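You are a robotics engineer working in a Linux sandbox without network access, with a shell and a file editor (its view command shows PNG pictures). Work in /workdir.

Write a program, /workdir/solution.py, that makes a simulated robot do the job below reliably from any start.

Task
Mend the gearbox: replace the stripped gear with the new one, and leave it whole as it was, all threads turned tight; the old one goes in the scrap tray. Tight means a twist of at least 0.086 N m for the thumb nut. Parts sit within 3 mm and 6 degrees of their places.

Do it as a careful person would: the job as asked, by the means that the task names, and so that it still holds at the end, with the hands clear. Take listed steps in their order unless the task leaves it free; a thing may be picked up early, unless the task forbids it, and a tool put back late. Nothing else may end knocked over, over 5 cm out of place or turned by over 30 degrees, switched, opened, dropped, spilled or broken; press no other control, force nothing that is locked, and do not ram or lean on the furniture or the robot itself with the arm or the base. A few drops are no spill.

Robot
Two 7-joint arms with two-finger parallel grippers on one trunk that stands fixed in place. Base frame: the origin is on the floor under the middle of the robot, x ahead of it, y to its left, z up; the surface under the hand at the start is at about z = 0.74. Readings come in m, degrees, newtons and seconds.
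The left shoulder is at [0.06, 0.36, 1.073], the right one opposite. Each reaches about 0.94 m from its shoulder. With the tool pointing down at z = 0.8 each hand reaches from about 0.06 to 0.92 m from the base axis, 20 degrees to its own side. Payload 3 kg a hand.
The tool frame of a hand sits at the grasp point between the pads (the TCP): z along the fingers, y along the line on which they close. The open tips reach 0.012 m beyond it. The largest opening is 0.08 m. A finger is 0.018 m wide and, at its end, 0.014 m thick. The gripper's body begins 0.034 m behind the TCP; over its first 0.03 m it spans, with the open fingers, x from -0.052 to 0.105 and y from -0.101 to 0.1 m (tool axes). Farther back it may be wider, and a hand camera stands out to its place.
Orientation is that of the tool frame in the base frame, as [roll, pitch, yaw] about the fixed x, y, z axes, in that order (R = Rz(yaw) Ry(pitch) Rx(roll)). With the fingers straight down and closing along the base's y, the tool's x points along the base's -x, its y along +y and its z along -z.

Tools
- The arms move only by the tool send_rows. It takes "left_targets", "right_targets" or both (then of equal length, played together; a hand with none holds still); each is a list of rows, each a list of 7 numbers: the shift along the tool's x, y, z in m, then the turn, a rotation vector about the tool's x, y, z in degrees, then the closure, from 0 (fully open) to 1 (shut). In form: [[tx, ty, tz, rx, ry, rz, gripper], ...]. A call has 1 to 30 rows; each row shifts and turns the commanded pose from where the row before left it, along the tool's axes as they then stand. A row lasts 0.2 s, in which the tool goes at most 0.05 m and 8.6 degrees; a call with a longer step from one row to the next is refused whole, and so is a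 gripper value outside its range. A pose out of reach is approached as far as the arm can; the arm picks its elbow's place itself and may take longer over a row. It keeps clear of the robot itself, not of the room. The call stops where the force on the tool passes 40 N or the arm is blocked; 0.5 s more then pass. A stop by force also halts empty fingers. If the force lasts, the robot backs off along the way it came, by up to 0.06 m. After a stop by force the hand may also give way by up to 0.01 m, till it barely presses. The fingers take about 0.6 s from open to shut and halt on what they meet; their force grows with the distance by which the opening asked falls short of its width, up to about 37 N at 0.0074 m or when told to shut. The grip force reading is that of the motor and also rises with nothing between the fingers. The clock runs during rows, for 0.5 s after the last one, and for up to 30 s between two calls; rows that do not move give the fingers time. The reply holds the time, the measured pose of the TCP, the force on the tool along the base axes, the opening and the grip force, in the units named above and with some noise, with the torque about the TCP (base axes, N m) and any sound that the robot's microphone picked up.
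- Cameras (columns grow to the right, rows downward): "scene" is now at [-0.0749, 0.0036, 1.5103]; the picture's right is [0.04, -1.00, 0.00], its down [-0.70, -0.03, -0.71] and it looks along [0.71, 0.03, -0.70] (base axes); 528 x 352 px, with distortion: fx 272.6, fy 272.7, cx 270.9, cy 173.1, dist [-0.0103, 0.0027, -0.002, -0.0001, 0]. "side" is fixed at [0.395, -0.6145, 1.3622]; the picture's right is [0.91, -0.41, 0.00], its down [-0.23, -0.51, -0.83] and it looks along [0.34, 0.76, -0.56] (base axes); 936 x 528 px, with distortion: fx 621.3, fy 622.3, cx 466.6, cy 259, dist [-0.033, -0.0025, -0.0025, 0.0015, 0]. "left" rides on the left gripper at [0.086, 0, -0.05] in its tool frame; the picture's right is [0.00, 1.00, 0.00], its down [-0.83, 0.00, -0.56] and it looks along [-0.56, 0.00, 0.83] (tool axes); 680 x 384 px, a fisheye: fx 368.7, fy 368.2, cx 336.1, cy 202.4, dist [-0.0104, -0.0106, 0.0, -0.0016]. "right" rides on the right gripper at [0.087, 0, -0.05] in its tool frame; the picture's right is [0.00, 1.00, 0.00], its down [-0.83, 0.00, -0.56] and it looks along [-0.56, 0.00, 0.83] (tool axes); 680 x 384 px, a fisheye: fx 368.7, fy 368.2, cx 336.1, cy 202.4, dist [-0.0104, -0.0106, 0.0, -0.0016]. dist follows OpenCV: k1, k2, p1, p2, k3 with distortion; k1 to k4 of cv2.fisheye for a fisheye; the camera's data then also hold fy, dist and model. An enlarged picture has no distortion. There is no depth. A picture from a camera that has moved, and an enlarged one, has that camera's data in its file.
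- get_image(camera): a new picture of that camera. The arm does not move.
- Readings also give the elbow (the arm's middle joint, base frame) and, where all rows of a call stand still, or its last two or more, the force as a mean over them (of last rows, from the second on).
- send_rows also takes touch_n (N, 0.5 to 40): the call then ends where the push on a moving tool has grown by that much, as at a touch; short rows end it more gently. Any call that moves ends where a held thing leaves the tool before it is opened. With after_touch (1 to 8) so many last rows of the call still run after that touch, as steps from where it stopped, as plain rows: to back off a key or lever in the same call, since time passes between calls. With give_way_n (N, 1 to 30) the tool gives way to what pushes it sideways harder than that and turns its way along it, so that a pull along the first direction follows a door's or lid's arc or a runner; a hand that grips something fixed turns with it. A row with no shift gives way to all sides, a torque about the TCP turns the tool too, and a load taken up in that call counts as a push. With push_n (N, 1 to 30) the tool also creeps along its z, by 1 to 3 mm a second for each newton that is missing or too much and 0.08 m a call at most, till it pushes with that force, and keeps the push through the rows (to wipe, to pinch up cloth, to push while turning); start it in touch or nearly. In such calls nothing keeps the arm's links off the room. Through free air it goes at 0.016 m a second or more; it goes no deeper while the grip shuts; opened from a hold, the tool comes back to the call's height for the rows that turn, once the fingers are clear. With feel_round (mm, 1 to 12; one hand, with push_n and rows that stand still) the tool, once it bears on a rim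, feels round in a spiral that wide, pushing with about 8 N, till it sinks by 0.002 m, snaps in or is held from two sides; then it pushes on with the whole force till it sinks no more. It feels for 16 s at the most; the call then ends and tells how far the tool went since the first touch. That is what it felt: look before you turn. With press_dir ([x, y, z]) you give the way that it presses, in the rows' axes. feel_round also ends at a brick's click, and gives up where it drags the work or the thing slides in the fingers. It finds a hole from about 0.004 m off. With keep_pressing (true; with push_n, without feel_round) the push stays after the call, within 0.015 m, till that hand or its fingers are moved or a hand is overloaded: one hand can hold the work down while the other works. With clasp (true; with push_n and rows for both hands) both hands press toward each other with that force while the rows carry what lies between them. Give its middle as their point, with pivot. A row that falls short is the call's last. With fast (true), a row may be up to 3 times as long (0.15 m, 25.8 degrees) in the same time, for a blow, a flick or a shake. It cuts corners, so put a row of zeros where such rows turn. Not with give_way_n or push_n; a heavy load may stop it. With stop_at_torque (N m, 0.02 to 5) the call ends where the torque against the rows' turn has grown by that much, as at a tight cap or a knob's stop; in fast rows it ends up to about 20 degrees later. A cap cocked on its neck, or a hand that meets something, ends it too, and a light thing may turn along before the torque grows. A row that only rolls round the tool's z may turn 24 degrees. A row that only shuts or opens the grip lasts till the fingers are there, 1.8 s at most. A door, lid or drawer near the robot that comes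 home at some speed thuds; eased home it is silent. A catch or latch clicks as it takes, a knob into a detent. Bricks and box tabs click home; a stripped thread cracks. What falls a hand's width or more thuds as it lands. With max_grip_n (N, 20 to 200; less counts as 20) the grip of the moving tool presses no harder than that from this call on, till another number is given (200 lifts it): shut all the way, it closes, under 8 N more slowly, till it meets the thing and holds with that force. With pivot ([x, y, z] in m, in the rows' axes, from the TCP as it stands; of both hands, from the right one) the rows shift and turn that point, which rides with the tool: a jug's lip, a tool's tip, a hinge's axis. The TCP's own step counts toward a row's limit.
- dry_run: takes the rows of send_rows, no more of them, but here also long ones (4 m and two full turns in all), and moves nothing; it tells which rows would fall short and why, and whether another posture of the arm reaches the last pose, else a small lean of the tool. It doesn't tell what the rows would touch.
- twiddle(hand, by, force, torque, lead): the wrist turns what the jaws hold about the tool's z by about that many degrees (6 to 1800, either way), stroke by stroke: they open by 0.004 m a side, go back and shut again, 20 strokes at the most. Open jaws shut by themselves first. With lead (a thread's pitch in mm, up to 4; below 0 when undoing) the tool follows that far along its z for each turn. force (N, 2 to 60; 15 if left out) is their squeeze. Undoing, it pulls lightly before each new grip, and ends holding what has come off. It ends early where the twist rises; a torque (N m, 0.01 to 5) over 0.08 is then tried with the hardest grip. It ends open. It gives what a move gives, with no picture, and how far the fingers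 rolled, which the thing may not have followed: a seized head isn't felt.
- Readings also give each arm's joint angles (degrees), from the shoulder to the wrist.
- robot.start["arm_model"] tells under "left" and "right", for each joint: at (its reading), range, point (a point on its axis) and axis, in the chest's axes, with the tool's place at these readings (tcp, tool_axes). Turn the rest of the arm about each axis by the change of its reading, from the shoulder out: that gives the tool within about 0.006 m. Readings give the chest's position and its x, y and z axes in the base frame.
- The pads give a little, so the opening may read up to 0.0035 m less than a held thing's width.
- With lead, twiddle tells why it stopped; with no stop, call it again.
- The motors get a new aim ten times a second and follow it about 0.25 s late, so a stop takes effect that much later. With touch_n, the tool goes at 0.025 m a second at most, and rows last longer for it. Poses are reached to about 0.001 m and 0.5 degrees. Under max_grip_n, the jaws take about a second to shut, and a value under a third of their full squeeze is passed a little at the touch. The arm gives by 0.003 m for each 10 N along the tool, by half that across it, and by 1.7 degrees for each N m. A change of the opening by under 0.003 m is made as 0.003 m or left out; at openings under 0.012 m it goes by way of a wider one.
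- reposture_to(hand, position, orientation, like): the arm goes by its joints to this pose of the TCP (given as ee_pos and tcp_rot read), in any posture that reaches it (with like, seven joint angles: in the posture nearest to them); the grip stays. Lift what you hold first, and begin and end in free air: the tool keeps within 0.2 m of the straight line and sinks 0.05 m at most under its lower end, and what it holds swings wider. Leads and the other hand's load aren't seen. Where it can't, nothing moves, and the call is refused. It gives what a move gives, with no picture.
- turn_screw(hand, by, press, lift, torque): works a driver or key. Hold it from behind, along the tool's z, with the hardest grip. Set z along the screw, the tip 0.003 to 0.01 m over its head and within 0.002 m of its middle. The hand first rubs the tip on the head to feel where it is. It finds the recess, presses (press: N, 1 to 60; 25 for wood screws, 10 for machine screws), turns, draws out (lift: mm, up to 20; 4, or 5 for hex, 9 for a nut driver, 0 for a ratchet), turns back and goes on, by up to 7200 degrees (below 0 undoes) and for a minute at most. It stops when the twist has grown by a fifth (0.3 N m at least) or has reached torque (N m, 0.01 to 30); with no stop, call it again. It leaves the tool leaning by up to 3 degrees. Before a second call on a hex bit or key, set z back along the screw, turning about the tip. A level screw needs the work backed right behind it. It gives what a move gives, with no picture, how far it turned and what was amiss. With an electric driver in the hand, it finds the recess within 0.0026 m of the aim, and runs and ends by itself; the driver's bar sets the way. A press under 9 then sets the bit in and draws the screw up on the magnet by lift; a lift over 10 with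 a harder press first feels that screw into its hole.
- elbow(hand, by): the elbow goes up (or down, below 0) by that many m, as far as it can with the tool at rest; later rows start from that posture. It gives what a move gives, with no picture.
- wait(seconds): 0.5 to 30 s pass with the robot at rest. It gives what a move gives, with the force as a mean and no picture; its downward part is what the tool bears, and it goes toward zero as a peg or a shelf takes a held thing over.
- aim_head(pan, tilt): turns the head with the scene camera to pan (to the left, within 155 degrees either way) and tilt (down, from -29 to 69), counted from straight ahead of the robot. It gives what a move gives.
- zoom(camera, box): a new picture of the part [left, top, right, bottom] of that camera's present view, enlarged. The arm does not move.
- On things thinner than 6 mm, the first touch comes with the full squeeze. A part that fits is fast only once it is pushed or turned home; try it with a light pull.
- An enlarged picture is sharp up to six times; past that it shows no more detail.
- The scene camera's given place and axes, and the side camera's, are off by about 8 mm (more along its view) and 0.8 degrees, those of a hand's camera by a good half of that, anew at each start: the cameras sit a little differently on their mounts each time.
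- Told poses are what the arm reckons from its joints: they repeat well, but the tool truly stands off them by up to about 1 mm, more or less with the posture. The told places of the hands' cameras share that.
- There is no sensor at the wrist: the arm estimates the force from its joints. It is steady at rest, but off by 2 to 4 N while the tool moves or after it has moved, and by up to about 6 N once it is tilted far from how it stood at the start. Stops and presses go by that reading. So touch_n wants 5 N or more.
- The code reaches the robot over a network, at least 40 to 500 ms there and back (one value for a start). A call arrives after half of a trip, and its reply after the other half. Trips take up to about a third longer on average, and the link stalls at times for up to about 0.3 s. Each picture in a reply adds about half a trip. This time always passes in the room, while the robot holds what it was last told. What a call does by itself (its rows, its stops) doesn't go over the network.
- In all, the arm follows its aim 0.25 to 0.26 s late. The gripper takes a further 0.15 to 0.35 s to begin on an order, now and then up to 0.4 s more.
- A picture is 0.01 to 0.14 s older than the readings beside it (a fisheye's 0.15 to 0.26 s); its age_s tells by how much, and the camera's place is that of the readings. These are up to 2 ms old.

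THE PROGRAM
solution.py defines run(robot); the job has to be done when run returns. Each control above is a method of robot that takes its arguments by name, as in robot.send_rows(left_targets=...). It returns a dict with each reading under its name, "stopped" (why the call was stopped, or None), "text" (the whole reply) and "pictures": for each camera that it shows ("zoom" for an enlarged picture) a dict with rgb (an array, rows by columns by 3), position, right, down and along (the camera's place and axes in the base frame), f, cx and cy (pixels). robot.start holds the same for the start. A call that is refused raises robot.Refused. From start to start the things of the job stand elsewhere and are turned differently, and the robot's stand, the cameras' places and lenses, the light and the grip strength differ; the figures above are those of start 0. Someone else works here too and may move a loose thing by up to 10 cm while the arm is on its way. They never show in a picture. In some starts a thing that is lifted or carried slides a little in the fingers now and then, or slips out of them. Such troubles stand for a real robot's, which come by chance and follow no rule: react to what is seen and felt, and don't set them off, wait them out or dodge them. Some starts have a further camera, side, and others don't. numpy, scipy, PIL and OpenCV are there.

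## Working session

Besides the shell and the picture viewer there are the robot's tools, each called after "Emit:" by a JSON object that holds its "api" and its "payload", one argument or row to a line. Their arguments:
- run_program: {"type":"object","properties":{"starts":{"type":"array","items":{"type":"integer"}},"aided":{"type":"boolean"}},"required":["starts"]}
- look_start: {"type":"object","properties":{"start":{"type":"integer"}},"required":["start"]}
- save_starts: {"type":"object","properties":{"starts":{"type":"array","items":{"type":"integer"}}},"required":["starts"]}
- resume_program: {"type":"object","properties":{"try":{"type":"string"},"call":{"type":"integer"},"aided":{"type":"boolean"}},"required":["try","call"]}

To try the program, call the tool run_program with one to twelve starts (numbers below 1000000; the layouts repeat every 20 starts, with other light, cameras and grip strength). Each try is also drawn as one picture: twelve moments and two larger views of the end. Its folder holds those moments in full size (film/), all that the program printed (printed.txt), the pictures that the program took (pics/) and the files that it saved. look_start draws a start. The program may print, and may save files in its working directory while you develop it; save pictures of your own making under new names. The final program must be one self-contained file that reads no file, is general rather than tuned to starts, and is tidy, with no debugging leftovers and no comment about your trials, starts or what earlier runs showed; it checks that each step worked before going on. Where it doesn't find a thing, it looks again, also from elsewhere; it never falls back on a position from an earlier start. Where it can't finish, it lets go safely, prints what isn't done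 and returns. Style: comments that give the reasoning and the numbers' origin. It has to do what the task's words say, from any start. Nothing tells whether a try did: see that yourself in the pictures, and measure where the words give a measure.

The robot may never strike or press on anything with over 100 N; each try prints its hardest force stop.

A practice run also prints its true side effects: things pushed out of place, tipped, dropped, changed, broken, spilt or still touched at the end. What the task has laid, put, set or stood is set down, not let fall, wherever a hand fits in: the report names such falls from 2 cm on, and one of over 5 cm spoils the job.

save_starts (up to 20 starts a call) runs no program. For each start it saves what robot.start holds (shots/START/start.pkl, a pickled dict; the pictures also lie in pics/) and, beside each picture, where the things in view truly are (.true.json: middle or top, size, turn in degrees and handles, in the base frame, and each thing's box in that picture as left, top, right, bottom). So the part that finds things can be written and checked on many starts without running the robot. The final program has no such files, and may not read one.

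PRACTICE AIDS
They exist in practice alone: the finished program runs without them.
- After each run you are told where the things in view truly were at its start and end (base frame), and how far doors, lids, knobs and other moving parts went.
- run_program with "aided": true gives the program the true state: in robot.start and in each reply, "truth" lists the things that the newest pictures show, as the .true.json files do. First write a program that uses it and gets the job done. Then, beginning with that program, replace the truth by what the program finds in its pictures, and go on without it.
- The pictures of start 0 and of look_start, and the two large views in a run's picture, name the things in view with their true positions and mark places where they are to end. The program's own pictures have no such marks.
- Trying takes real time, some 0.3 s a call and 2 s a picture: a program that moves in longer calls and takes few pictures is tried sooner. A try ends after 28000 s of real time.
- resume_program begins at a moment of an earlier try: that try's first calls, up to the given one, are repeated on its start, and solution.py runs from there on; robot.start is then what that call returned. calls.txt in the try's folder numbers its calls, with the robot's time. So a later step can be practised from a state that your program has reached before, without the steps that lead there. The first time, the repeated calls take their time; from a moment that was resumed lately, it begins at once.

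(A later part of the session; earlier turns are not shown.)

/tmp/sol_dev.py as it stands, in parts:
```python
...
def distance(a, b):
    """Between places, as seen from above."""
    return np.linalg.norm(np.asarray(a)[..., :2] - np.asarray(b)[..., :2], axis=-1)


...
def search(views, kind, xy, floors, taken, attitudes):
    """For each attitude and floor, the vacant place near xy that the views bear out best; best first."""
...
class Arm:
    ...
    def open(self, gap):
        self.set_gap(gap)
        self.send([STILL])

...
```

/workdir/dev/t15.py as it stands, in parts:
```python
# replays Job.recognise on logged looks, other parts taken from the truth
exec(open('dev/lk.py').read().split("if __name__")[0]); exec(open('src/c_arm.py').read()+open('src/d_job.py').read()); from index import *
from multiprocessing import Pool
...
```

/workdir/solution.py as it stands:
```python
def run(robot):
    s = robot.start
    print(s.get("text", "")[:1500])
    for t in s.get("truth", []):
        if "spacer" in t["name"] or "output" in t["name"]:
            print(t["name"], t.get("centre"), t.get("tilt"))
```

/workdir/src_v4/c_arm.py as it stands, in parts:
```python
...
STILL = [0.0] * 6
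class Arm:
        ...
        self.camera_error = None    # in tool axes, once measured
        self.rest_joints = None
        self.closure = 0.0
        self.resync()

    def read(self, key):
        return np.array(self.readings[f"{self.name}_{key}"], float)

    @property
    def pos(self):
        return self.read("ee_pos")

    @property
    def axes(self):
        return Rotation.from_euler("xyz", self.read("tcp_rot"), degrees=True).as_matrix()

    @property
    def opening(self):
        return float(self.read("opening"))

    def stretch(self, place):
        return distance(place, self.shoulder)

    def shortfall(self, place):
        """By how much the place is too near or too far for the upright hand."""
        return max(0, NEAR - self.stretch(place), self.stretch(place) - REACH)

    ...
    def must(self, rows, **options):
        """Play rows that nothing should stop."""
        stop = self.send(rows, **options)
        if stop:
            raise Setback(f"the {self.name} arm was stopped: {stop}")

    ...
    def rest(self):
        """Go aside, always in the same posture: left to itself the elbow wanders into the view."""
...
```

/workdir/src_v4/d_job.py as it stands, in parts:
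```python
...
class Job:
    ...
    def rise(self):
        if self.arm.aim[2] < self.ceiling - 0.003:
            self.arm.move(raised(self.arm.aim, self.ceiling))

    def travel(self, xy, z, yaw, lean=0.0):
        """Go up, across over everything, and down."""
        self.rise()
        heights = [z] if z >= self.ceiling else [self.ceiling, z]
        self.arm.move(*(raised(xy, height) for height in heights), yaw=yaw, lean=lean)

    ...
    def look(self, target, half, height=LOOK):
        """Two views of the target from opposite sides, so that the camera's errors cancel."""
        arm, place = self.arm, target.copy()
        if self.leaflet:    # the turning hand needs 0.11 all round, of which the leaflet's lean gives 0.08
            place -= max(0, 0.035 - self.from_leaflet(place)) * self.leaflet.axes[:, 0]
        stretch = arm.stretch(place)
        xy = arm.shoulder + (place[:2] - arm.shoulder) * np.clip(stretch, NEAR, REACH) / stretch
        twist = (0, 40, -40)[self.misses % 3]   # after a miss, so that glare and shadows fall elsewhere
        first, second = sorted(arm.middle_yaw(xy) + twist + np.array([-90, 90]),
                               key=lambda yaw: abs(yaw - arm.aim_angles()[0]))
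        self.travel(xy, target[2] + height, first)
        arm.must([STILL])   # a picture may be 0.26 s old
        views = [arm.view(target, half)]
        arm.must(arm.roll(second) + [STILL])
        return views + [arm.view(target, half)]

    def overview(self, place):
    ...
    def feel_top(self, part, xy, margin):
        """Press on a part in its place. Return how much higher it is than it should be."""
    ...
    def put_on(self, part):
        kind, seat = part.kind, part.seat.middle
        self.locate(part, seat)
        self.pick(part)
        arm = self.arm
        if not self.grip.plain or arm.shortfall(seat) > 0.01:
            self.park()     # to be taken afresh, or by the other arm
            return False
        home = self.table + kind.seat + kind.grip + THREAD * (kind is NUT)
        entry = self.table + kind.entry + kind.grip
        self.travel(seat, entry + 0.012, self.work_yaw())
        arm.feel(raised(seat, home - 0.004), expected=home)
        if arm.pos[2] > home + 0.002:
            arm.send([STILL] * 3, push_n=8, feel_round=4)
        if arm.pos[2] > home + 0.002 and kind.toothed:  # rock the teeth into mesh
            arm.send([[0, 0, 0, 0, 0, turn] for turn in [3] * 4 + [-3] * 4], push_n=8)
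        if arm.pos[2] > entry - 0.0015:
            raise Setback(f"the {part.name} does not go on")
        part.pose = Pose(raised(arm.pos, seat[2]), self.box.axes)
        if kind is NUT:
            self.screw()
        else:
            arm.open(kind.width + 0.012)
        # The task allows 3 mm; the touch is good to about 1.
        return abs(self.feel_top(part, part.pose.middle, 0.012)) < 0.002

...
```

```bash
cd /workdir && grep -E "^STEP|^  #[0-9]+ send r" runs/035_start208/log.txt | awk '/^STEP/{print; f=1; next} f{print; f=0}' | sed 's/F \[[^]]*\]//' | cut -c1-200
```

```text
STEP take_off thumb nut t 56.6 call 32
  #33 send r 4  t 58.8 [0.5924, -0.0438, 1.0159] [-179.8, 0.1, 165.4]  op 0.0099 J [-10, 21, 46, 106, -17, 60, 57]  
STEP take_off thumb nut t 148.0 call 54
  #55 send r 9  t 150.5 [0.5926, -0.1505, 1.0166] [-179.8, 0.2, -23.5]  op 0.034 J [-52, 36, 83, 115, -39, 66, -108]  
STEP take_off cover t 240.4 call 76
  #77 send r 9  t 242.8 [0.5921, -0.0973, 1.0051] [180.0, 0.2, -18.8]  op 0.034 J [-41, 39, 78, 111, -42, 67, -108]  
STEP take_off spacer t 277.3 call 96
  #97 send r 1  t 278.9 [0.5922, -0.118, 1.0003] [179.8, 0.0, 159.5]  op 0.0717 J [-24, 16, 51, 116, -15, 55, 55]  
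STEP take_off output gear t 304.5 call 111
  #112 send r 9  t 307.0 [0.5921, -0.1177, 0.9895] [179.9, 0.2, -20.5]  op 0.0286 J [-42, 33, 73, 114, -36, 61, -111]  
STEP scrap stripped gear t 334.9 call 126
  #127 send r 9  t 337.4 [0.5925, -0.0881, 0.9914] [179.7, 0.3, -17.8]  op 0.0305 J [-28, 25, 61, 112, -26, 58, -118]  
STEP scrap stripped gear t 365.1 call 143
  #144 send r 7  t 367.1 [0.5226, -0.2693, 0.9299] [179.9, -0.2, -33.8]  op 0.0295 J [-46, 0, 57, 142, 0, 38, -135]  
STEP put_on new gear t 370.6 call 149
  #150 send r 4  t 373.2 [0.492, -0.1235, 0.926] [-179.9, 0.1, 163.6]  op 0.0295 J [-28, 6, 57, 138, -9, 39, 52]  
STEP put_on output gear t 408.2 call 167
  #168 send r 10  t 410.9 [0.3917, -0.1104, 0.9158] [-179.8, -0.1, -8.0]  op 0.0091 J [-66, 32, 99, 150, -46, 46, -102]  
STEP put_on spacer t 446.4 call 185
  #186 send r 9  t 448.8 [0.433, -0.1786, 0.9083] [-179.8, -0.3, -18.8]  op 0.0091 J [-77, 27, 98, 151, -43, 42, -105]  
STEP put_on cover t 483.7 call 204
  #205 send r 11  t 486.5 [0.5422, 0.1015, 0.9328] [179.7, 0.1, -1.2]  op 0.0105 J [-4, 49, 61, 96, -46, 65, -109]  
STEP put_on thumb nut t 523.6 call 222
  #223 send r 11  t 526.5 [0.4421, -0.0579, 0.9108] [-179.8, 0.1, -6.8]  op 0.0102 J [-42, 27, 79, 137, -40, 44, -107]  
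STEP put_on thumb nut t 661.6 call 258
  #259 send r 7  t 663.7 [0.4499, 0.0033, 0.9101] [179.9, 0.2, 178.0]  op 0.0098 J [43, 11, 0, 131, 0, 38, 45]  
STEP scrap stripped gear t 799.4 call 293
  #294 send r 11  t 802.2 [0.5229, -0.2681, 0.9304] [-179.8, -0.1, 145.9]  op 0.0101 J [22, 0, -10, 142, 0, 38, 45]  
```

Emit:
{"api": "resume_program", "payload": {
  "try": "034_start208",
  "call": 220,
  "aided": true
}}

```text
start 208: the program ran to its end; ended at 511 s after 0 calls; force stops 1, the hardest at 40 N; side effects: gb spacer is still touched; picture: runs/037_start208/film.png
truly, at the start (base frame, m): new gear middle [0.492, -0.124, 0.754], turned -140.0 degrees; gearbox cover middle [0.592, -0.096, 0.829], turned -90.0 degrees; thumb nut middle [0.592, -0.043, 0.852], turned -90.0 degrees; thumb nut middle [0.592, -0.149, 0.852], turned -90.0 degrees; scrap tray top [0.524, -0.27, 0.744], turned 90.0 degrees; scrap tray middle [0.524, -0.27, 0.751], turned -90.0 degrees; inner ring middle [0.58, -0.406, 0.753], turned -90.0 degrees; rear rim half middle [0.58, -0.499, 0.773], turned -90.0 degrees; crawler tyre middle [0.71, -0.451, 0.76], turned -90.0 degrees
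truly, at the end (base frame, m): new gear middle [0.592, -0.087, 0.819], turned -93.0 degrees; output gear middle [0.592, -0.117, 0.823], turned -91.0 degrees; brass spacer middle [0.592, -0.117, 0.837], turned -45.0 degrees; gearbox cover middle [0.543, 0.104, 0.757], turned -90.0 degrees; thumb nut middle [0.442, -0.06, 0.746], turned 45.0 degrees; thumb nut middle [0.451, 0.003, 0.746], turned 44.0 degrees; stripped gear middle [0.523, -0.266, 0.758], turned -90.0 degrees; scrap tray top [0.524, -0.27, 0.744], turned 90.0 degrees; scrap tray middle [0.524, -0.27, 0.751], turned -90.0 degrees; gearbox leaflet middle [0.872, -0.093, 0.873], turned -74.0 degrees; inner ring middle [0.58, -0.406, 0.753], turned -90.0 degrees; crawler tyre middle [0.71, -0.451, 0.76], turned -90.0 degrees; rear rim half middle [0.58, -0.499, 0.773], turned -90.0 degrees; spot lamp middle [0.492, 0.49, 0.765], turned -90.0 degrees; model jerry can middle [0.559, 0.53, 0.772], turned -90.0 degrees; spot lamp middle [0.492, 0.44, 0.765], turned -90.0 degrees
time_s: 511.2
left_ee_pos: [0.3006, 0.6491, 1.0802]
left_tcp_rot: [179.8, 0.3, 179.9]
left_contact_force: [-1.4, 0.1, -1.0]
left_ft_torque: [-0.1, -0.47, -0.05]
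left_opening: 0.0799
left_grasp_force: 0.1
left_joint angles: [-1.2, -43.3, -43.0, 146.3, -29.7, 70.6, -24.9]
left_elbow: [-0.114, 0.4129, 1.3441]
right_ee_pos: [0.5937, -0.1191, 0.8569]
right_tcp_rot: [-180.0, 0.3, -90.1]
right_contact_force: [1.3, -1.1, -1.8]
right_ft_torque: [0.33, 0.35, 0.12]
right_opening: 0.0105
right_grasp_force: 0.0
right_joint angles: [-109.2, -35.7, 132.3, 117.6, 39.1, 43.7, -91.3]
right_elbow: [0.193, -0.1631, 1.2971]
right joints allow a turn about the tool's z of: [220.0, -130.0]
chest position: [0.0, 0.0, 1.0729]
chest axes: [[1.0, 0.0, 0.0], [0.0, 1.0, 0.0], [0.0, 0.0, 1.0]]
head pan, tilt: [-0.1, 48.0]
stops so far: 1, the hardest at 40 N
stopped in row 3 (right hand): the force on the tool changed by as much as was asked; the commanded pose now lies on the row's line, as far along as the tool got
output gear [0.592, -0.117, 0.823] 0
brass spacer [0.592, -0.117, 0.837] 0
```

Emit:
{"api": "resume_program", "payload": {
  "try": "034_start208",
  "call": 221,
  "aided": true
}}

```text
start 208: the program ran to its end; ended at 512 s after 0 calls; force stops 0; side effects: none; picture: runs/038_start208/film.png
truly, at the start (base frame, m): new gear middle [0.492, -0.124, 0.754], turned -140.0 degrees; gearbox cover middle [0.592, -0.096, 0.829], turned -90.0 degrees; thumb nut middle [0.592, -0.043, 0.852], turned -90.0 degrees; thumb nut middle [0.592, -0.149, 0.852], turned -90.0 degrees; scrap tray top [0.524, -0.27, 0.744], turned 90.0 degrees; scrap tray middle [0.524, -0.27, 0.751], turned -90.0 degrees; inner ring middle [0.58, -0.406, 0.753], turned -90.0 degrees; rear rim half middle [0.58, -0.499, 0.773], turned -90.0 degrees; crawler tyre middle [0.71, -0.451, 0.76], turned -90.0 degrees
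truly, at the end (base frame, m): new gear middle [0.592, -0.087, 0.819], turned -93.0 degrees; output gear middle [0.592, -0.117, 0.823], turned -91.0 degrees; brass spacer middle [0.592, -0.117, 0.837], turned -45.0 degrees; gearbox cover middle [0.543, 0.104, 0.757], turned -90.0 degrees; thumb nut middle [0.442, -0.06, 0.746], turned 45.0 degrees; thumb nut middle [0.451, 0.003, 0.746], turned 44.0 degrees; stripped gear middle [0.523, -0.266, 0.758], turned -90.0 degrees; scrap tray top [0.524, -0.27, 0.744], turned 90.0 degrees; scrap tray middle [0.524, -0.27, 0.751], turned -90.0 degrees; gearbox leaflet middle [0.872, -0.093, 0.873], turned -74.0 degrees; inner ring middle [0.58, -0.406, 0.753], turned -90.0 degrees; crawler tyre middle [0.71, -0.451, 0.76], turned -90.0 degrees; spot lamp middle [0.492, 0.49, 0.765], turned -90.0 degrees; rear rim half middle [0.58, -0.499, 0.773], turned -90.0 degrees; model jerry can middle [0.559, 0.53, 0.772], turned -90.0 degrees; spot lamp middle [0.492, 0.44, 0.765], turned -90.0 degrees
time_s: 512.2
left_ee_pos: [0.3007, 0.6492, 1.0801]
left_tcp_rot: [179.8, 0.3, 179.9]
left_contact_force: [-1.2, 0.2, -1.3]
left_ft_torque: [-0.18, -0.43, -0.01]
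left_opening: 0.0799
left_grasp_force: 0.1
left_joint angles: [-1.1, -43.3, -43.0, 146.3, -29.7, 70.6, -24.9]
left_elbow: [-0.114, 0.4129, 1.3441]
right_ee_pos: [0.5932, -0.1192, 0.9085]
right_tcp_rot: [-180.0, 0.3, -90.2]
right_contact_force: [0.4, 0.8, -2.9]
right_ft_torque: [0.07, 0.2, 0.2]
right_opening: 0.0105
right_grasp_force: 0.0
right_joint angles: [-104.5, -30.5, 126.2, 117.9, 33.8, 48.1, -88.0]
right_elbow: [0.175, -0.1811, 1.3211]
right joints allow a turn about the tool's z of: [220.0, -130.0]
chest position: [0.0001, 0.0001, 1.0729]
chest axes: [[1.0, 0.0, -0.0001], [0.0, 1.0, -0.0001], [0.0001, 0.0001, 1.0]]
head pan, tilt: [-0.1, 48.0]
stops so far: 1, the hardest at 40 N
output gear [0.592, -0.117, 0.823] 0
brass spacer [0.592, -0.117, 0.837] 0
```

```bash
cd /workdir && cat > dev/t22.py <<'EOF'
import glob,re,numpy as np
rows=[]
for f in sorted(glob.glob('runs/0[23]*_start*/log.txt')):
    J=None; first=True; arm=None; worst=0; flips=0;n=0
    out=[]
    for l in open(f):
        m=re.search(r'#\d+ \w+ ([lr]) .* J \[([^\]]*)\]',l)
        if m and m.group(2):
            arm=m.group(1); J=[int(x) for x in m.group(2).split(',')]
            worst=max(worst,abs(J[2])); n+=1; flips+=abs(J[2])>110
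        if l.startswith('FELT'):
            v=float(l.split()[-1]); out.append((v,arm,J))
    if len(out)>1:
        print(f[5:-8],'first %+.1f %s'%(out[0][0],out[0][1]),'|',' '.join('%+.1f%s%s'%(v,a if a!=out[0][1] else '','*' if abs(J[2])>100 else '') for v,a,J in out[1:]),'| maxJ3',worst,'%d/%d'%(flips,n))
EOF
python dev/t22.py | tail -110 | cut -c1-130
```

```text
020_start45 first +0.3 l | -10.9 -10.8 -11.2 -10.9 -10.9 -11.0 -4.7 | maxJ3 80 0/399
020_start47 first +0.4 r | -0.1 -0.1 +0.0 | maxJ3 124 2/477
020_start48 first +0.0 r | +0.7l +1.1l +0.9l +1.1l +0.6l +0.7l | maxJ3 87 0/320
020_start49 first -0.4 l | +0.1 +0.1 +0.2 -0.1 -0.1 +0.0 | maxJ3 96 0/327
020_start52 first +0.5 r | +0.2 +0.5 +0.2 | maxJ3 122 1/380
020_start53 first +0.3 l | -0.1r -0.1 -0.2 +0.0 -0.1 -0.2 | maxJ3 51 0/321
020_start54 first +0.5 l | +0.1 +0.3 +0.1 -0.2* -0.3 -0.5* | maxJ3 123 37/317
020_start56 first +0.6 l | -0.3 -0.3 -0.3 -0.3 -0.4 -0.4 | maxJ3 132 5/369
020_start57 first +0.1 l | +0.0 -0.1 +0.0 -0.1 +0.0 -0.2 | maxJ3 76 0/352
020_start58 first -0.3 l | +0.3 +0.2r +0.3r +0.2r | maxJ3 122 2/411
024_start60 first +0.9 r | -0.8l -1.0l -0.7l -0.8l -0.9l -0.9l | maxJ3 43 0/318
024_start62 first +0.4 r | +0.1 -0.1 +0.1 +0.2 -0.2 -0.0 | maxJ3 95 0/344
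024_start63 first +0.3 l | +0.0* -0.1* -0.1* +0.2* +0.1* +0.3* | maxJ3 163 148/289
024_start64 first +1.1 l | -0.1 -0.1 -0.1 -0.1 -0.4 -0.1 | maxJ3 146 3/550
024_start66 first +0.1 r | +0.5l +0.5l +0.6l +0.6l +0.4l +0.5l | maxJ3 122 2/346
024_start67 first -0.5 r | +0.0 +0.0 +0.1 +0.1 +0.0 +0.2 | maxJ3 88 0/279
024_start70 first +0.4 l | +0.2 +0.1 +0.2 +0.2 +0.1 +0.2 | maxJ3 143 4/379
024_start71 first +0.5 l | -0.2 -0.2 -0.1 +0.0 -0.1 -0.1 | maxJ3 91 0/518
024_start72 first +0.5 r | +0.1 -0.2 -0.2 -0.2 -0.1 -0.1 | maxJ3 90 0/412
024_start75 first +0.0 l | +0.0 +0.1 -0.1 | maxJ3 131 9/431
024_start77 first +0.8 l | +0.1 +0.2 -2.7 | maxJ3 49 0/307
024_start79 first +0.0 l | -0.3 +0.1 +0.1 +0.1 -0.1 +0.1 | maxJ3 130 7/427
026_start80 first -0.1 l | +0.4 +0.3 +0.2 +0.2 +0.1 +0.2 | maxJ3 122 1/337
026_start81 first +0.2 r | +0.4l +0.4l +0.4l +0.3l +0.3l +0.3l | maxJ3 150 65/469
026_start82 first +1.3 r | +0.0 -1.6* -1.5* -1.5* -1.6* -1.5* | maxJ3 150 167/476
026_start83 first +0.1 l | +0.0r -0.1r +0.0r +0.1r -0.2r -0.2r | maxJ3 93 0/434
026_start84 first +0.7 l | -0.0 +0.2 +0.0 -0.3 -0.1 -0.4 | maxJ3 92 0/307
026_start86 first +0.1 l | -0.1r +0.1r +0.1r +0.1r +0.0r +0.0r | maxJ3 85 0/333
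026_start87 first +0.4 r | +0.1 -0.2 -0.1 -0.1 -0.3 -0.1 | maxJ3 143 4/339
026_start95 first +0.1 l | -0.3 -0.2 -0.3 -0.2 -0.2 -0.1 | maxJ3 122 1/408
026_start97 first +0.1 l | -0.2 +0.0 +0.0 -0.1 +0.0 -0.1 | maxJ3 50 0/548
026_start98 first +0.1 l | +0.0 +0.6r +0.4r +0.2r +0.1 +0.3r | maxJ3 53 0/326
026_start99 first +0.2 l | -0.2 +0.1 +0.0 +0.1 +0.0 -0.1 | maxJ3 123 1/350
027_start104 first +0.1 l | +0.0 +0.2 +0.1 +0.0 +0.2 +0.2 | maxJ3 55 0/397
027_start105 first +0.3 l | +0.1 -0.1 +0.0 +0.0 -0.1 -0.1 | maxJ3 69 0/341
027_start106 first +0.4 r | -0.3l -0.4l -0.1l -0.2l* -0.3l -0.3l | maxJ3 147 88/433
027_start85 first +0.2 l | +0.0 | maxJ3 122 1/332
027_start88 first +0.4 r | -0.3 -0.4 -0.3 -0.3 -0.4 -0.3 | maxJ3 77 0/429
027_start89 first -0.1 l | -0.3 -0.2 -0.1 +0.0 +0.2* +0.0* | maxJ3 154 91/382
027_start90 first +0.0 l | -0.2 +0.0 +0.0 +0.1 +0.0 +0.0 | maxJ3 67 0/566
027_start91 first +0.2 l | +0.1 +0.0 +0.2 +0.1 -0.2 -0.1 | maxJ3 68 0/360
027_start92 first +0.6 r | -0.5 -0.2 -0.1 -0.2 -0.1 -0.2 | maxJ3 83 0/401
027_start93 first +0.0 l | -0.3r -0.3r +0.0r -0.2r -0.2r -0.1r | maxJ3 64 0/396
027_start94 first +0.8 l | -0.1 -0.2 -0.4 +0.0 -0.1 -0.3 | maxJ3 82 0/412
027_start96 first +1.3 l | -1.3* -1.6* -1.5* -1.4* -1.6* -1.8* | maxJ3 144 191/277
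033_start1000 first +0.4 l | -0.2 -0.1 -0.1 -0.2 -0.0 -0.2 | maxJ3 47 0/299
033_start1017 first +0.3 l | +0.0 +0.0 +0.0 +0.1 +0.1 -0.1 | maxJ3 54 0/325
033_start1018 first +0.3 l | +0.0 -0.1r +0.0r +0.1r +0.0 +0.1r | maxJ3 48 0/268
033_start1035 first +0.9 l | -0.3 -0.1 -0.1 -0.2 -0.3 -0.4 | maxJ3 64 0/268
033_start1039 first +0.7 l | +0.2 -0.1 -0.2 -0.4 +0.0 -0.1 | maxJ3 48 0/321
033_start1049 first +0.3 l | +0.3 +0.2 +0.0 -0.3 +0.1 +0.0 | maxJ3 45 0/256
033_start1050 first +0.1 l | +0.0 -0.2 -0.2 -0.2 -0.3 -0.2 | maxJ3 83 0/274
033_start1065 first +0.1 l | -0.1 +0.0 +0.1 +0.2 +0.0 +0.0 | maxJ3 58 0/276
033_start1082 first +0.2 r | +0.2 +0.4* +0.2* +0.5* +0.5* +0.3* | maxJ3 147 98/274
033_start1089 first +0.4 l | +0.1 -0.1 +0.0 -0.1 -0.2 -0.0 | maxJ3 45 0/274
033_start1091 first +0.5 l | -0.3 +0.0 -0.1 +0.1 -0.2 -0.3 | maxJ3 44 0/256
033_start1094 first +0.1 l | +0.1 +0.2 +0.1 +0.4 +0.2 +0.2 | maxJ3 74 0/313
035_start208 first -1.6 r | +0.2 +0.3 +0.2 +0.2 +0.3 +0.5 | maxJ3 127 2/257
```

```bash
cd /workdir && cp /tmp/sol_dev.py solution.py && cat > dev/t23.py <<'EOF'
import sys,re
for r in sys.argv[1:]:
    out=[];last=None
    for l in open('runs/%s/log.txt'%r):
        m=re.search(r'#(\d+) (\w+) ([lr]) (\d+).* t [\d.]+ \[([^\]]*)\] \[([^\]]*)\] .* J \[([^\]]*)\]',l)
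        if l.startswith('STEP'): out.append('\n'+' '.join(l.split()[1:3]))
        if m and m.group(7):
            J=[int(x) for x in m.group(7).split(',')]; p=[float(x) for x in m.group(5).split(',')]
            s=(m.group(3),J[0],J[1],J[2])
            if last is None or s[0]!=last[0] or max(abs(a-b) for a,b in zip(s[1:],last[1:]))>14:
                sh=(0.06,0.36 if s[0]=='l' else -0.36)
                out.append('%s%d,%d,%d@%.2f'%(*s,((p[0]-sh[0])**2+(p[1]-sh[1])**2)**.5)); last=s
    print(r,' '.join(out)[:1900]);print()
EOF
python dev/t23.py 033_start1082 024_start63 027_start96
```

```text
033_start1082 r-19,-35,-28@0.38 l-12,-38,-34@0.38 l22,22,14@0.65 l1,25,39@0.65 l20,19,14@0.64 l-14,-37,-33@0.38 r14,20,21@0.64 r-6,26,45@0.64 r18,21,19@0.65 r-3,12,29@0.59 r13,11,14@0.59 r4,26,28@0.62 r16,53,38@0.75 r35,46,8@0.75 
take_off thumb r26,20,10@0.65 r5,23,34@0.65 r18,31,18@0.65 r-1,41,40@0.65 r14,26,22@0.49 r5,7,34@0.49 
take_off thumb r10,11,17@0.59 r0,28,26@0.59 r-18,35,46@0.59 r15,31,26@0.53 r6,14,38@0.53 
take_off cover r-10,21,45@0.62 r13,16,20@0.62 r2,35,29@0.62 r22,43,29@0.64 r-15,24,51@0.62 r8,17,24@0.62 
take_off spacer r-15,20,48@0.61 r-2,26,32@0.61 r-8,1,42@0.46 
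take_off output r-11,20,43@0.61 r12,16,18@0.61 r2,33,28@0.61 r-16,-3,42@0.44 
scrap stripped r-9,23,45@0.62 r15,18,18@0.62 r4,36,28@0.62 r-18,17,32@0.56 r-10,35,22@0.56 r-18,17,32@0.55 
scrap stripped r-2,13,17@0.56 
put_on new r25,47,23@0.75 r9,56,50@0.75 r18,66,35@0.75 r-8,36,42@0.62 
put_on output r-78,14,101@0.44 r-102,5,127@0.44 r-105,-21,137@0.44 r-82,8,106@0.44 r-106,-37,132@0.61 
put_on spacer r-91,-1,125@0.46 r-100,-24,139@0.46 r-67,-4,101@0.46 r-105,-38,131@0.61 
put_on cover r-76,-46,115@0.64 r-98,-30,144@0.64 r-84,-41,126@0.64 r-102,-42,128@0.62 
put_on thumb r-83,-10,123@0.49 r-60,-35,99@0.49 r-72,-16,113@0.49 r-90,-31,135@0.49 r-72,-15,113@0.49 r-102,-43,130@0.65 r-92,-58,116@0.65 
put_on thumb r-60,-49,100@0.53 r-78,-21,123@0.53 r-80,-42,128@0.53 r-67,-32,110@0.53 
put_on thumb r-60,-49,100@0.53 r-81,-26,127@0.57 r-80,-46,128@0.57 r-96,-42,118@0.59 r-91,-58,109@0.59 
scrap stripped r-106,-24,119@0.55 r-99,-42,42@0.38 r-20,-35,-28@0.38

024_start63 r-18,-36,-30@0.38 l-15,-37,-32@0.38 r14,16,19@0.62 r-5,20,40@0.62 r-61,-31,10@0.38 r-18,-36,-30@0.38 l22,25,17@0.67 l1,30,43@0.67 l10,14,20@0.61 l3,32,34@0.64 l-28,0,58@0.47 
take_off thumb l-17,21,51@0.61 l-35,44,80@0.61 l-22,42,57@0.61 l0,32,31@0.61 l-10,41,49@0.52 l-26,27,69@0.52 
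take_off thumb l-15,50,73@0.67 l1,32,44@0.67 l-5,49,53@0.67 l12,41,30@0.67 l-1,45,47@0.56 l-12,32,62@0.56 
take_off cover l-6,26,45@0.64 l-14,42,56@0.64 l12,52,48@0.64 l-25,47,75@0.64 l-7,27,46@0.64 
take_off spacer l-21,49,74@0.65 l-12,45,57@0.65 
take_off spacer l-19,49,72@0.66 l-2,31,46@0.66 l0,49,44@0.65 l-27,28,32@0.49 l-50,7,60@0.49 
take_off spacer l-69,32,80@0.49 
take_off output l-18,44,68@0.65 l1,28,40@0.65 l-8,44,50@0.65 l-31,34,45@0.50 l-51,18,69@0.50 
scrap stripped l-24,42,70@0.64 l-3,25,41@0.64 l-12,42,50@0.64 l19,60,46@0.76 
scrap stripped l27,52,30@0.76 l15,62,55@0.76 
put_on new l-61,29,90@0.47 l-72,2,101@0.47 l-100,-24,136@0.47 l-82,-5,112@0.47 l-107,-39,136@0.64 
put_on output l-104,-9,125@0.50 l-80,-30,101@0.50 l-97,-14,118@0.50 l-112,-29,136@0.50 l-96,-14,117@0.50 l-108,-41,138@0.65 
put_on spacer l-112,-9,124@0.49 l-88,-31,100@0.49 l-101,-13,113@0.49 l-120,-30,137@0.49 l-101,-13,113@0.49 l-109,-41,140@0.65 
put_on cover l-73,-40,122@0.64 l-98,-26,152@0.64 l-78,-39,129@0.64 l-102,-44,130@0.64 
put_on thumb l-88,-14,131@0.52 l-64,-35,105@0.52 l-78,-19,121@0.52 l-91,-34,138@0.52 l-78,-19,121@0.52 l-104,-37,130@0.61 
put_on thumb l-88,-42,107@0.62 l-102,-18,129@0.60 l-113,-29,146@0.60 l-101,-40,161@0.64 
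put_on thumb l-84,-34,139@0.64 l-66,-52,113@0.64 l-80,-50,135@0.64 l-98,-43,122@0.61 l-113,-34,141@0.61 l-95,-50,118@0.61 
put_on thumb l-62,-54,101@0.57 l-77,-28,123@0.57 l-78,-48,126@0.57 l-96,-54,121@0.67 l-107,-45,138@0.67 l-94,-59,118@0.67 
scrap stripped l-99,-43,43@0.38 l-16,-37,-31@0.38

027_start96 r-16,-36,-31@0.38 l-22,-34,-26@0.38 r18,19,17@0.64 r-2,23,40@0.64 r-60,-31,9@0.38 r-16,-36,-31@0.38 l14,22,24@0.65 l-9,30,52@0.65 l-25,18,55@0.59 l-2,12,30@0.60 l-11,31,44@0.61 l-68,8,94@0.47 l-87,2,114@0.47 
take_off thumb l-98,-19,119@0.59 l-117,-12,140@0.59 l-112,-30,136@0.59 l-92,-55,111@0.59 l-89,-34,135@0.49 l-66,-18,106@0.49 
take_off thumb l-102,-28,129@0.64 l-87,-48,102@0.64 l-99,-45,126@0.64 l-90,-62,112@0.64 l-79,-45,126@0.53 l-64,-34,107@0.53 
take_off cover l-96,-27,119@0.61 l-84,-53,96@0.61 l-93,-45,116@0.61 l-66,-27,82@0.42 l-96,-28,120@0.61 l-84,-54,96@0.61 
take_off spacer l-97,-30,121@0.62 l-93,-46,116@0.62 l-77,-36,124@0.44 l-47,-29,87@0.44 
take_off output l-98,-30,122@0.62 l-85,-54,98@0.63 l-94,-45,117@0.62 
take_off output l-96,-30,121@0.63 l-85,-54,98@0.63 l-94,-45,117@0.62 l-75,-50,126@0.57 l-65,-40,111@0.57 
scrap stripped l-96,-28,118@0.61 l-84,-55,95@0.61 l-93,-45,115@0.61 l-94,-61,127@0.68 
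scrap stripped l-96,-44,130@0.69 l-85,-61,108@0.69 
put_on new l-63,-50,88@0.46 l-58,-12,86@0.46 l-65,-29,94@0.46 l-86,-34,120@0.46 l-65,-27,94@0.46 l-98,-44,122@0.61 
put_on output l-60,-49,103@0.57 l-79,-24,128@0.57 l-78,-43,129@0.57 
put_on output l-78,-24,127@0.57 l-60,-49,103@0.57 l-66,-14,118@0.51 l-72,-36,127@0.51 l-56,-26,107@0.51 l-97,-46,122@0.62 
put_on spacer l-37,-10,76@0.44 l-49,-47,88@0.44 l-46,-25,86@0.44 l-79,-30,125@0.44 l-46,-23,86@0.44 l-99,-45,126@0.62 
put_on cover l-50,-18,64@0.42 l-69,-51,81@0.42 l-65,-24,81@0.42 l-102,-25,122@0.42 l-64,-21,79@0.42 l-100,-43,126@0.61 
put_on thumb l-80,-9,120@0.49 l-58,-37,97@0.49 l-68,-16,109@0.49 l-89,-31,133@0.49 l-68,-17,108@0.49 l-102,-36,125@0.59 l-119,-29,144@0.59 l-97,-46,119@0.59 
put_on thumb l-59,-51,98@0.53 l-75,-21,120@0.53 l-79,-42,126@0.53 l-65,-32,108@0.53 l-96,-48,121@0.64 l-109,-40,139@0.64 l-94,-55,118@0.64 
scrap stripped l-92,-39,37@0.38 l-22,-34,-26@0.38
```

```bash
cd /workdir && cat > dev/t24.py <<'EOF'
import glob,re,numpy as np
# J3 at the first picture of each look, at the second, and at the next low move
R=[]
for f in sorted(glob.glob('runs/0[23]*_start*/log.txt')):
    J=None; seq=[]; flipped={'l':False,'r':False}
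    for l in open(f):
        m=re.search(r'#\d+ (\w+) ([lr]) .* J \[([^\]]*)\]',l)
        if m and m.group(3):
            arm=m.group(2); J=[int(x) for x in m.group(3).split(',')]; seq.append(('m',arm,J))
        elif re.search(r'zoom (left|right)',l): seq.append(('z',arm,J))
        elif 'LOOK' in l: seq.append(('L',arm,J))
    was=False
    for i,(k,a,J) in enumerate(seq):
        if k=='L':
            z=[s for s in seq[:i] if s[0]=='z'][-2:]
            nxt=[]
            for s in seq[i+1:]:
                if s[0]=='z' or s[1]!=a: break
                nxt.append(s[2])
            nxt=nxt[:-2] or [z[1][2]]
            fl=any(abs(j[2])>100 and j[1]<-10 for j in nxt)
            already=abs(z[0][2][2])>90 and z[0][2][1]<-10
            if not already: R.append((abs(z[0][2][2]),abs(z[1][2][2]),fl))
R=np.array(R)
for lo,hi in ((0,30),(30,50),(50,60),(60,70),(70,80),(80,90),(90,180)):
    s=R[(R[:,0]>=lo)&(R[:,0]<hi)]; print(lo,hi,len(s),'flipped after',s[:,2].sum(),'max second',s[:,1].max())
EOF
python dev/t24.py
```

```text
0 30 1048 flipped after 3 max second 60
30 50 603 flipped after 4 max second 78
50 60 175 flipped after 1 max second 82
60 70 110 flipped after 2 max second 89
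70 80 109 flipped after 4 max second 93
80 90 113 flipped after 3 max second 102
90 180 67 flipped after 17 max second 146
```

```bash
cd /workdir && python - <<'EOF'
import re
def sub(f,a,b):
    s=open(f).read(); assert s.count(a)==1,(f,a,s.count(a)); open(f,'w').write(s.replace(a,b))
sub('src/c_arm.py','''    def stretch(self, place):
        return distance(place, self.shoulder)
''','''    @property
    def wandered(self):
        """Whether the upper arm has rolled far out of its usual posture, as it may by itself.

        Past 90 degrees the shoulder's small error counts the other way, so told places shift.
        """
        return abs(self.read("joint angles")[2]) > 80

    def stretch(self, place):
        return distance(place, self.shoulder)
''')
sub('src/d_job.py','''        self.travel(xy, target[2] + height, first)
        arm.must([STILL])   # a picture''','''        self.travel(xy, target[2] + height, first)
        if arm.wandered:    # now, with the hand empty, is the time to come afresh
            self.rise()
            arm.rest()
            self.travel(xy, target[2] + height, first)
        arm.must([STILL])   # a picture''')
sub('src/d_job.py','''        # The task allows 3 mm; the touch is good to about 1.
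        return abs(self.feel_top(part, part.pose.middle, 0.012)) < 0.002''','''        # The task allows 3 mm; a part that rides on teeth or on a thread's start is 5 or more too high.
        return abs(self.feel_top(part, part.pose.middle, 0.012)) < 0.003''')
EOF
grep -n "truth" src/b_vision.py; cat src/b_vision.py | sed -n 1,289p
```

```text
278:    # 18 degrees apart, which is near enough for refine() to get from one to the truth.


# Seeing


class View:
    """An enlarged picture, hence one without distortion, and where its camera stood."""

    def __init__(self, picture, correction):
        self.rgb = np.asarray(picture["rgb"], np.float32)
        self.eye = np.asarray(picture["position"], float) + correction
        self.focal = picture["f"]
        lens = [[self.focal, 0, picture["cx"]], [0, self.focal, picture["cy"]], [0, 0, 1]]
        self.matrix = lens @ np.array([picture["right"], picture["down"], picture["along"]])
        # Most of what is pale in any picture is the grey table: it gives the colour cast.
        hsv = cv2.cvtColor(self.rgb, cv2.COLOR_RGB2HSV)
        pale = (hsv[..., 1] < 0.3) & (hsv[..., 2] > 50)
        self.grey = np.median(self.rgb[pale], 0) if pale.any() else np.full(3, 128, np.float32)

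    def project(self, points):
        image = (points - self.eye) @ self.matrix.T
        return image[..., :2] / image[..., 2:]

    def sample(self, image, points):
        """The image's values at a grid of points of the room; 0 outside the picture."""
        return cv2.remap(image, self.project(points).astype(np.float32), None, cv2.INTER_LINEAR)


def coloured(balanced, colour):
    hue, saturation, _ = cv2.split(cv2.cvtColor(balanced, cv2.COLOR_RGB2HSV))
    hue = (hue + 60) % 360 - 60
    first, last, least, most = COLOURS[colour]
    return (hue >= first) & (hue <= last) & (saturation >= least) & (saturation <= most)


class Survey:
    """A wide view, redrawn as a map of the level plane at height z."""

    CELL = 0.002

    def __init__(self, view, z):
        x, y = np.meshgrid(np.arange(0.26, 1.0, self.CELL), np.arange(-0.7, 0.7, self.CELL))
        self.places = np.dstack([x, y, np.full_like(x, z)])
        blurred = cv2.GaussianBlur(view.rgb, (0, 0), 0.7)
        self.rgb = view.sample(blurred, self.places) / view.grey
        self.light = self.rgb.mean(2)
        # The bare table is the largest even, grey patch. Its mottling and soft shadows change
        # the brightness by under 2 % a cell, the outline of a thing by far more.
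        slope = ndimage.gaussian_gradient_magnitude(np.log(self.light + 0.2), 1)
        even = (slope < 0.022) & (self.light > 0.3) & coloured(self.rgb, "grey")
        patches, _ = ndimage.label(ndimage.binary_opening(even, iterations=2))
        self.bare = patches == 1 + np.bincount(patches.ravel(), minlength=2)[1:].argmax()

    def mask(self, colour):
        mask = coloured(self.rgb, colour) & (self.light > 0.05) & ~self.bare
        if colour in ("white", "dark"):
            # These differ from the table around them in brightness alone.
            around = (ndimage.gaussian_filter(self.light * self.bare, 12)
                      / (ndimage.gaussian_filter(1.0 * self.bare, 12) + 1e-9))
            mask &= self.light > 1.06 * around if colour == "white" else self.light < 0.75 * around
        return mask

    def blobs(self, colour, least, most):
        """Middles of the patches of that colour and area, each with the share of table round it."""
        patches, count = ndimage.label(ndimage.binary_fill_holes(self.mask(colour)))
        areas = np.bincount(patches.ravel(), minlength=count + 1) * self.CELL ** 2
        found = []
        for label in np.flatnonzero((areas > least) & (areas < most)):
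            middle = self.places[patches == label].mean(0)
            gap = distance(self.places, middle) - math.sqrt(areas[label] / math.pi)
            found.append((middle, self.bare[(gap > 0.012) & (gap < 0.024)].mean()))
        return found

    def nuts_on_cover(self):
        """Two red spots a studs' span apart with blue between them, or None."""
        spots = [middle for middle, _ in self.blobs("red", 0.0001, 0.001)]
        blue = self.places[self.mask("blue")]
        for index, a in enumerate(spots):
            for b in spots[:index]:
                if abs(distance(a, b) - 2 * STUD_SPAN) < 0.012 and len(blue) and all(
                        distance(blue, a + share * (b - a)).min() < 0.004
                        for share in np.linspace(0.2, 0.8, 7)):
                    return a, b
        return None

    def tray(self):
        """The middle of the yellow tray (0.1 square, so 0.01 m2), or None."""
        found = self.blobs("yellow", 0.008, 0.015)
        return max(found, key=lambda blob: blob[1])[0] if found else None

    def leaflet(self, box):
        """The foot of the leaflet behind the gearbox: the longest line at which the table ends."""
        ends = self.places[:, :-1][self.bare[:, :-1] & ~self.bare[:, 1:]] - box
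        ends = ends[(ends[:, 0] > 0.05) & (np.abs(ends[:, 1]) < 0.25), :2]
        _, heading, gap = max(((np.abs(ends @ unit(heading) - gap) < 0.004).sum(), heading, gap)
                              for heading in range(-30, 31) for gap in np.arange(0.1, 0.4, 0.002))
        gap += 0.008    # the blur makes the even patch end that much short of any outline
        return Pose(box + gap * turned(heading)[:, 0], turned(heading))

    def candidates(self, kind):
        """Where a part of this kind may lie on the table, with the share of table round it."""
        area = 4 * np.prod(kind.hull.max(0)[:2]) * (1 if kind is COVER else math.pi / 4)
        found = self.blobs(kind.colour, 0.4 * area, 3 * area)
        if kind.colour in ("white", "dark"):    # in bright light, only its outline sets it off
            found += [(middle, clear - 0.3) for middle, clear in self.blobs("grey", 0.4 * area, 3 * area)
                      if all(distance(middle, other) > 0.02 for other, _ in found)]
        return [blob for blob in found if blob[1] > 0.2]


class Closeup(View):
    """A view from a hand's camera, some 0.2 m away, prepared for fitting outlines."""

    def __init__(self, picture, hand_axes, camera_error):
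        super().__init__(picture, 0 if camera_error is None else hand_axes @ camera_error)
        self.hand_axes = hand_axes
        # How far off the picture's scale may be: the camera's told distance can err by 0.02.
        self.slack = 0.12 if camera_error is None else 0.04
        self.mm = self.focal / 220
        # Each pixel gets its edge's direction, as a doubled angle so that dark-to-light and
        # light-to-dark count alike, and how jagged it is, which marks teeth. Both run from 0 at
        # the picture's grain (the median) to 1; the logarithm makes shadows matter little.
        image = cv2.GaussianBlur(np.log(self.rgb + 25), (0, 0), max(0.22 * self.mm, 1))
        dy, dx = np.gradient(image, axis=(0, 1))
        tensor = np.dstack([part.sum(2) for part in (dy * dy - dx * dx, -2 * dx * dy, dx * dx + dy * dy)])
        near, wide = (cv2.GaussianBlur(tensor, (0, 0), size * self.mm) for size in (0.22, 0.66))
        grain = 6 * np.median(near[..., 2]) + 0.00005
        jagged = wide[..., 2] - np.hypot(wide[..., 0], wide[..., 1])
        self.sharp = np.dstack([near[..., :2] / (near[..., 2:] + grain),
                                jagged / (jagged + grain + 0.2 * wide[..., 2])])
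        self.soft = cv2.GaussianBlur(self.sharp, (0, 0), 0.55 * self.mm)

    def mask(self, kind):
        return coloured(cv2.GaussianBlur(self.rgb, (0, 0), 2) / self.grey, kind.colour)

    def share_of(self, kind):
        """For each pixel, the share of the kind's colour within about the part's radius."""
        size = round(1400 * min(kind.radius, 0.035) * self.mm)
        return cv2.blur(self.mask(kind).astype(np.float32), (size, size))

    def agreement(self, image, edges, axes, middles):
        """For each place of the part's middle: how well the picture bears out its edges, up to 1."""
        points, lines = edges[0] @ axes.T, edges[1] @ axes.T
        placed = middles.mean(0) + points
        run = self.project(placed + 0.001 * lines) - self.project(placed)
        angle, plain = 2 * np.arctan2(run[:, 1], run[:, 0]), lines.any(1)
        wanted = np.column_stack([plain * np.cos(angle), plain * np.sin(angle), ~plain]).ravel()
        bases = ((middles - self.eye) @ self.matrix.T).astype(np.float32)
        steps = (points @ self.matrix.T).astype(np.float32)
        scores = []
        for some in np.array_split(bases, len(bases) // 500 + 1):
            u, v, w = (some[:, None, i] + steps[:, i] for i in range(3))
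            scores.append(cv2.remap(image, u / w, v / w, cv2.INTER_LINEAR).reshape(len(some), -1) @ wanted)
        return np.concatenate(scores) / len(points)


def part_edges(kind, eye):
    """Points and directions (none for teeth) of the edges that the eye sees, in the part's axes."""
    foot, stretch = -kind.height / 2, [*kind.stretch, 0]
    if kind is COVER:   # the holes tell its top from its open side
        edges = [ring(kind.bore, [side * STUD_SPAN, 0, -foot], 24) for side in (-1, 1)]
    else:
        edges = [ring(kind.bore, [0, 0, z], 36) for z in (foot, -foot)]
    for low, high, radius, toothed in kind.drums:
        for z in (low, high):
            points, directions = outline(radius, foot + z, kind.stretch)
            edges.append((points, directions * (not toothed)))
        if not toothed and high - low > 0.003:
            for side in (-90, 90):
                flank = raised(unit(bearing(eye) + side), 0)
                flank = radius * flank + np.sign(flank) * stretch + foot * UP
                edges.append(line(flank + (low + 0.001) * UP, flank + (high - 0.001) * UP, 7))
    points, directions = (np.vstack(part) for part in zip(*edges))
    # Leave out what is seen end on, and what is hidden: its line of sight enters the part.
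    sights = (eye - points) / np.linalg.norm(eye - points, axis=1, keepdims=True)
    shown = np.abs((directions * sights).sum(1)) < 0.95
    rays = points[:, None] + np.arange(0.0005, 0.045, 0.001)[:, None] * sights[:, None]
    spread, level = distance(rays, np.clip(rays, np.negative(stretch), stretch)), rays[..., 2] - foot
    for low, high, radius, _ in kind.drums:
        shown &= ~((spread < radius - 0.0002) & (level > low) & (level < high)).any(1)
    return points[shown], directions[shown]


def refine(views, kind, pose, tumbled):
    """Polish a pose; its tilt is free only if the part may have tumbled, its height in two views."""
    edges = [part_edges(kind, (view.eye - pose.middle) @ pose.axes) for view in views]
    turn, slack = 0.1 / kind.radius, views[0].slack
    # First steps in place, turn and scale.
    steps = np.array([0.001, 0.001, 0.001 * (len(views) > 1),
                      turn * tumbled, turn * tumbled, turn * (kind is COVER), 0.015])
    steps = np.diag(steps)[steps > 0]

    def cost(values, sharp):
        change = values @ steps
        axes = pose.axes @ spun(change[3:6]) * (1 + np.clip(change[6], -slack, slack))
        return -np.mean([view.agreement(view.sharp if sharp else view.soft, edge, axes,
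                                        pose.middle + change[None, :3])
                         for view, edge in zip(views, edges)])

    values = np.zeros(len(steps))
    for sharp, size in ((False, 1.0), (True, 0.3)):
        simplex = np.vstack([values, values + size * np.eye(len(steps))])
        best = minimize(cost, values, (sharp,), "Nelder-Mead",
                        options={"initial_simplex": simplex, "xatol": 0.03, "fatol": 0.002})
        values = best.x
    change, count = values @ steps, np.mean([len(points) for points, _ in edges])
    # Edges placed at random on a part agree by about 0.3.
    return Pose(pose.middle + change[:3], pose.axes @ spun(change[3:6]), -best.fun, (-best.fun - 0.3) * count,
                1 + np.clip(change[6], -slack, slack))


def search(views, kind, xy, floors, taken, attitudes):
    """For each attitude and floor, the vacant place near xy that the views bear out best; best first."""
    offsets = np.arange(-SPAN, SPAN, 0.001 if len(attitudes) < 3 else 0.0015)
    grid = np.dstack(np.meshgrid(xy[0] + offsets, xy[1] + offsets))
    shares = [view.share_of(kind) for view in views]
    found = []
    for axes in attitudes:
        edges = [part_edges(kind, (view.eye - raised(xy, np.mean(floors))) @ axes) for view in views]
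        for floor in floors:
            middles = np.dstack([grid, np.full(grid.shape[:2], floor + kind.depth(axes))])
            likely = [view.sample(share, middles) > 0.25 for view, share in zip(views, shares)]
            middles = middles[np.all(likely, 0)]
            middles = middles[vacant(middles, taken)]
            if len(middles):
                scores = np.mean([view.agreement(view.soft, edge, axes, middles)
                                  for view, edge in zip(views, edges)], 0)
                found.append(Pose(middles[scores.argmax()], axes, scores.max()))
    return sorted(found, key=lambda pose: -pose.score)


def silhouettes(views, start):
    """Poses of the cover whose outline matches the largest blue patch of each view; best first."""
    directions = ring(1, 0, 24)[0][:, :2].T
    extents = []
    for view in views:
        patches, _ = ndimage.label(ndimage.binary_opening(view.mask(COVER), iterations=2))
        pixels = np.argwhere(patches == 1 + np.bincount(patches.ravel(), minlength=2)[1:].argmax())[:, ::-1]
        if len(pixels) < 500 * view.mm ** 2:
            return []
        outer = pixels[(pixels @ directions).argmax(0)]
        cut = ((outer < 4) | (outer > np.array(patches.shape[::-1]) - 5)).any(1)    # by the picture's edge
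        extents.append(((pixels @ directions).max(0), cut))

    def misfit(values, axes):
        hull = start + values[:3] / 1000 + COVER.hull @ (axes @ spun(values[3:])).T
        misses = []
        for view, (extent, cut) in zip(views, extents):
            miss = ((view.project(hull) @ directions).max(0) - extent) / view.mm
            misses.append(np.where(cut, np.minimum(miss, 0), miss))
        return np.concatenate(misses)

    found = []
    for heading, tilt, roll in product(range(0, 180, 45), (-50, 0, 50), (0, 60, 120)):
        axes = turned(heading, tilt) @ spun([roll, 0, 0])
        best = least_squares(misfit, np.zeros(6), args=(axes,), loss="soft_l1", max_nfev=25)
        found.append(Pose(start + best.x[:3] / 1000, axes @ spun(best.x[3:]), -best.cost))
    return sorted(found, key=lambda pose: -pose.score)


def best_of(views, kind, poses, taken, tumbled):
    """Refine the poses and take the best. A nut's or the cover's outline is the same either way up."""
    poses += [pose.flipped() for pose in poses[:3] if kind in (NUT, COVER)]
    poses = [refine(views, kind, pose, tumbled) for pose in poses]
    return max((pose for pose in poses if vacant(pose.middle, taken)),
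               key=lambda pose: pose.weight, default=Pose(None))


def fit_standing(view, kind, xy, floor, taken):
    """The pose of a part that stands on the floor."""
    attitudes = [turned(heading) for heading in range(0, 180 if kind is COVER else 1, 4)]
    return best_of([view], kind, search([view], kind, xy, [floor], taken, attitudes)[:2], taken, False)


def fit_tumbled(views, kind, xy, floors, taken):
    """The pose of a part that may lie any way up."""
    if kind is COVER:
        return best_of(views, kind, silhouettes(views, raised(xy, np.mean(floors)))[:3], [], True)
    # 18 degrees apart, which is near enough for refine() to get from one to the truth.
    attitudes = [turned(heading, tilt) for tilt in range(0, 181, 18) for heading in np.linspace(
        0, 360, max(1, round(20 * math.sin(math.radians(tilt)))), endpoint=False)]
    return best_of(views, kind, search(views, kind, xy, floors, taken, attitudes)[:8], taken, True)


def crossing(views, places):
    """Where the lines of sight to these places pass nearest to each other, and how near."""
    a, b = (place - view.eye for view, place in zip(views, places))
    along = np.linalg.lstsq(np.column_stack([a, -b]), views[1].eye - views[0].eye, rcond=None)[0]
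    a, b = views[0].eye + along[0] * a, views[1].eye + along[1] * b
    return (a + b) / 2, math.dist(a, b)
```

```bash
cd /workdir && sed -i 's/which is near enough for refine() to get from one to the truth\./which is near enough for refine() to close the rest./' src/b_vision.py && ./mk.sh dev && python dev/smoke.py | tail -2
```

```text
The gearbox is mended.
415 log lines
```

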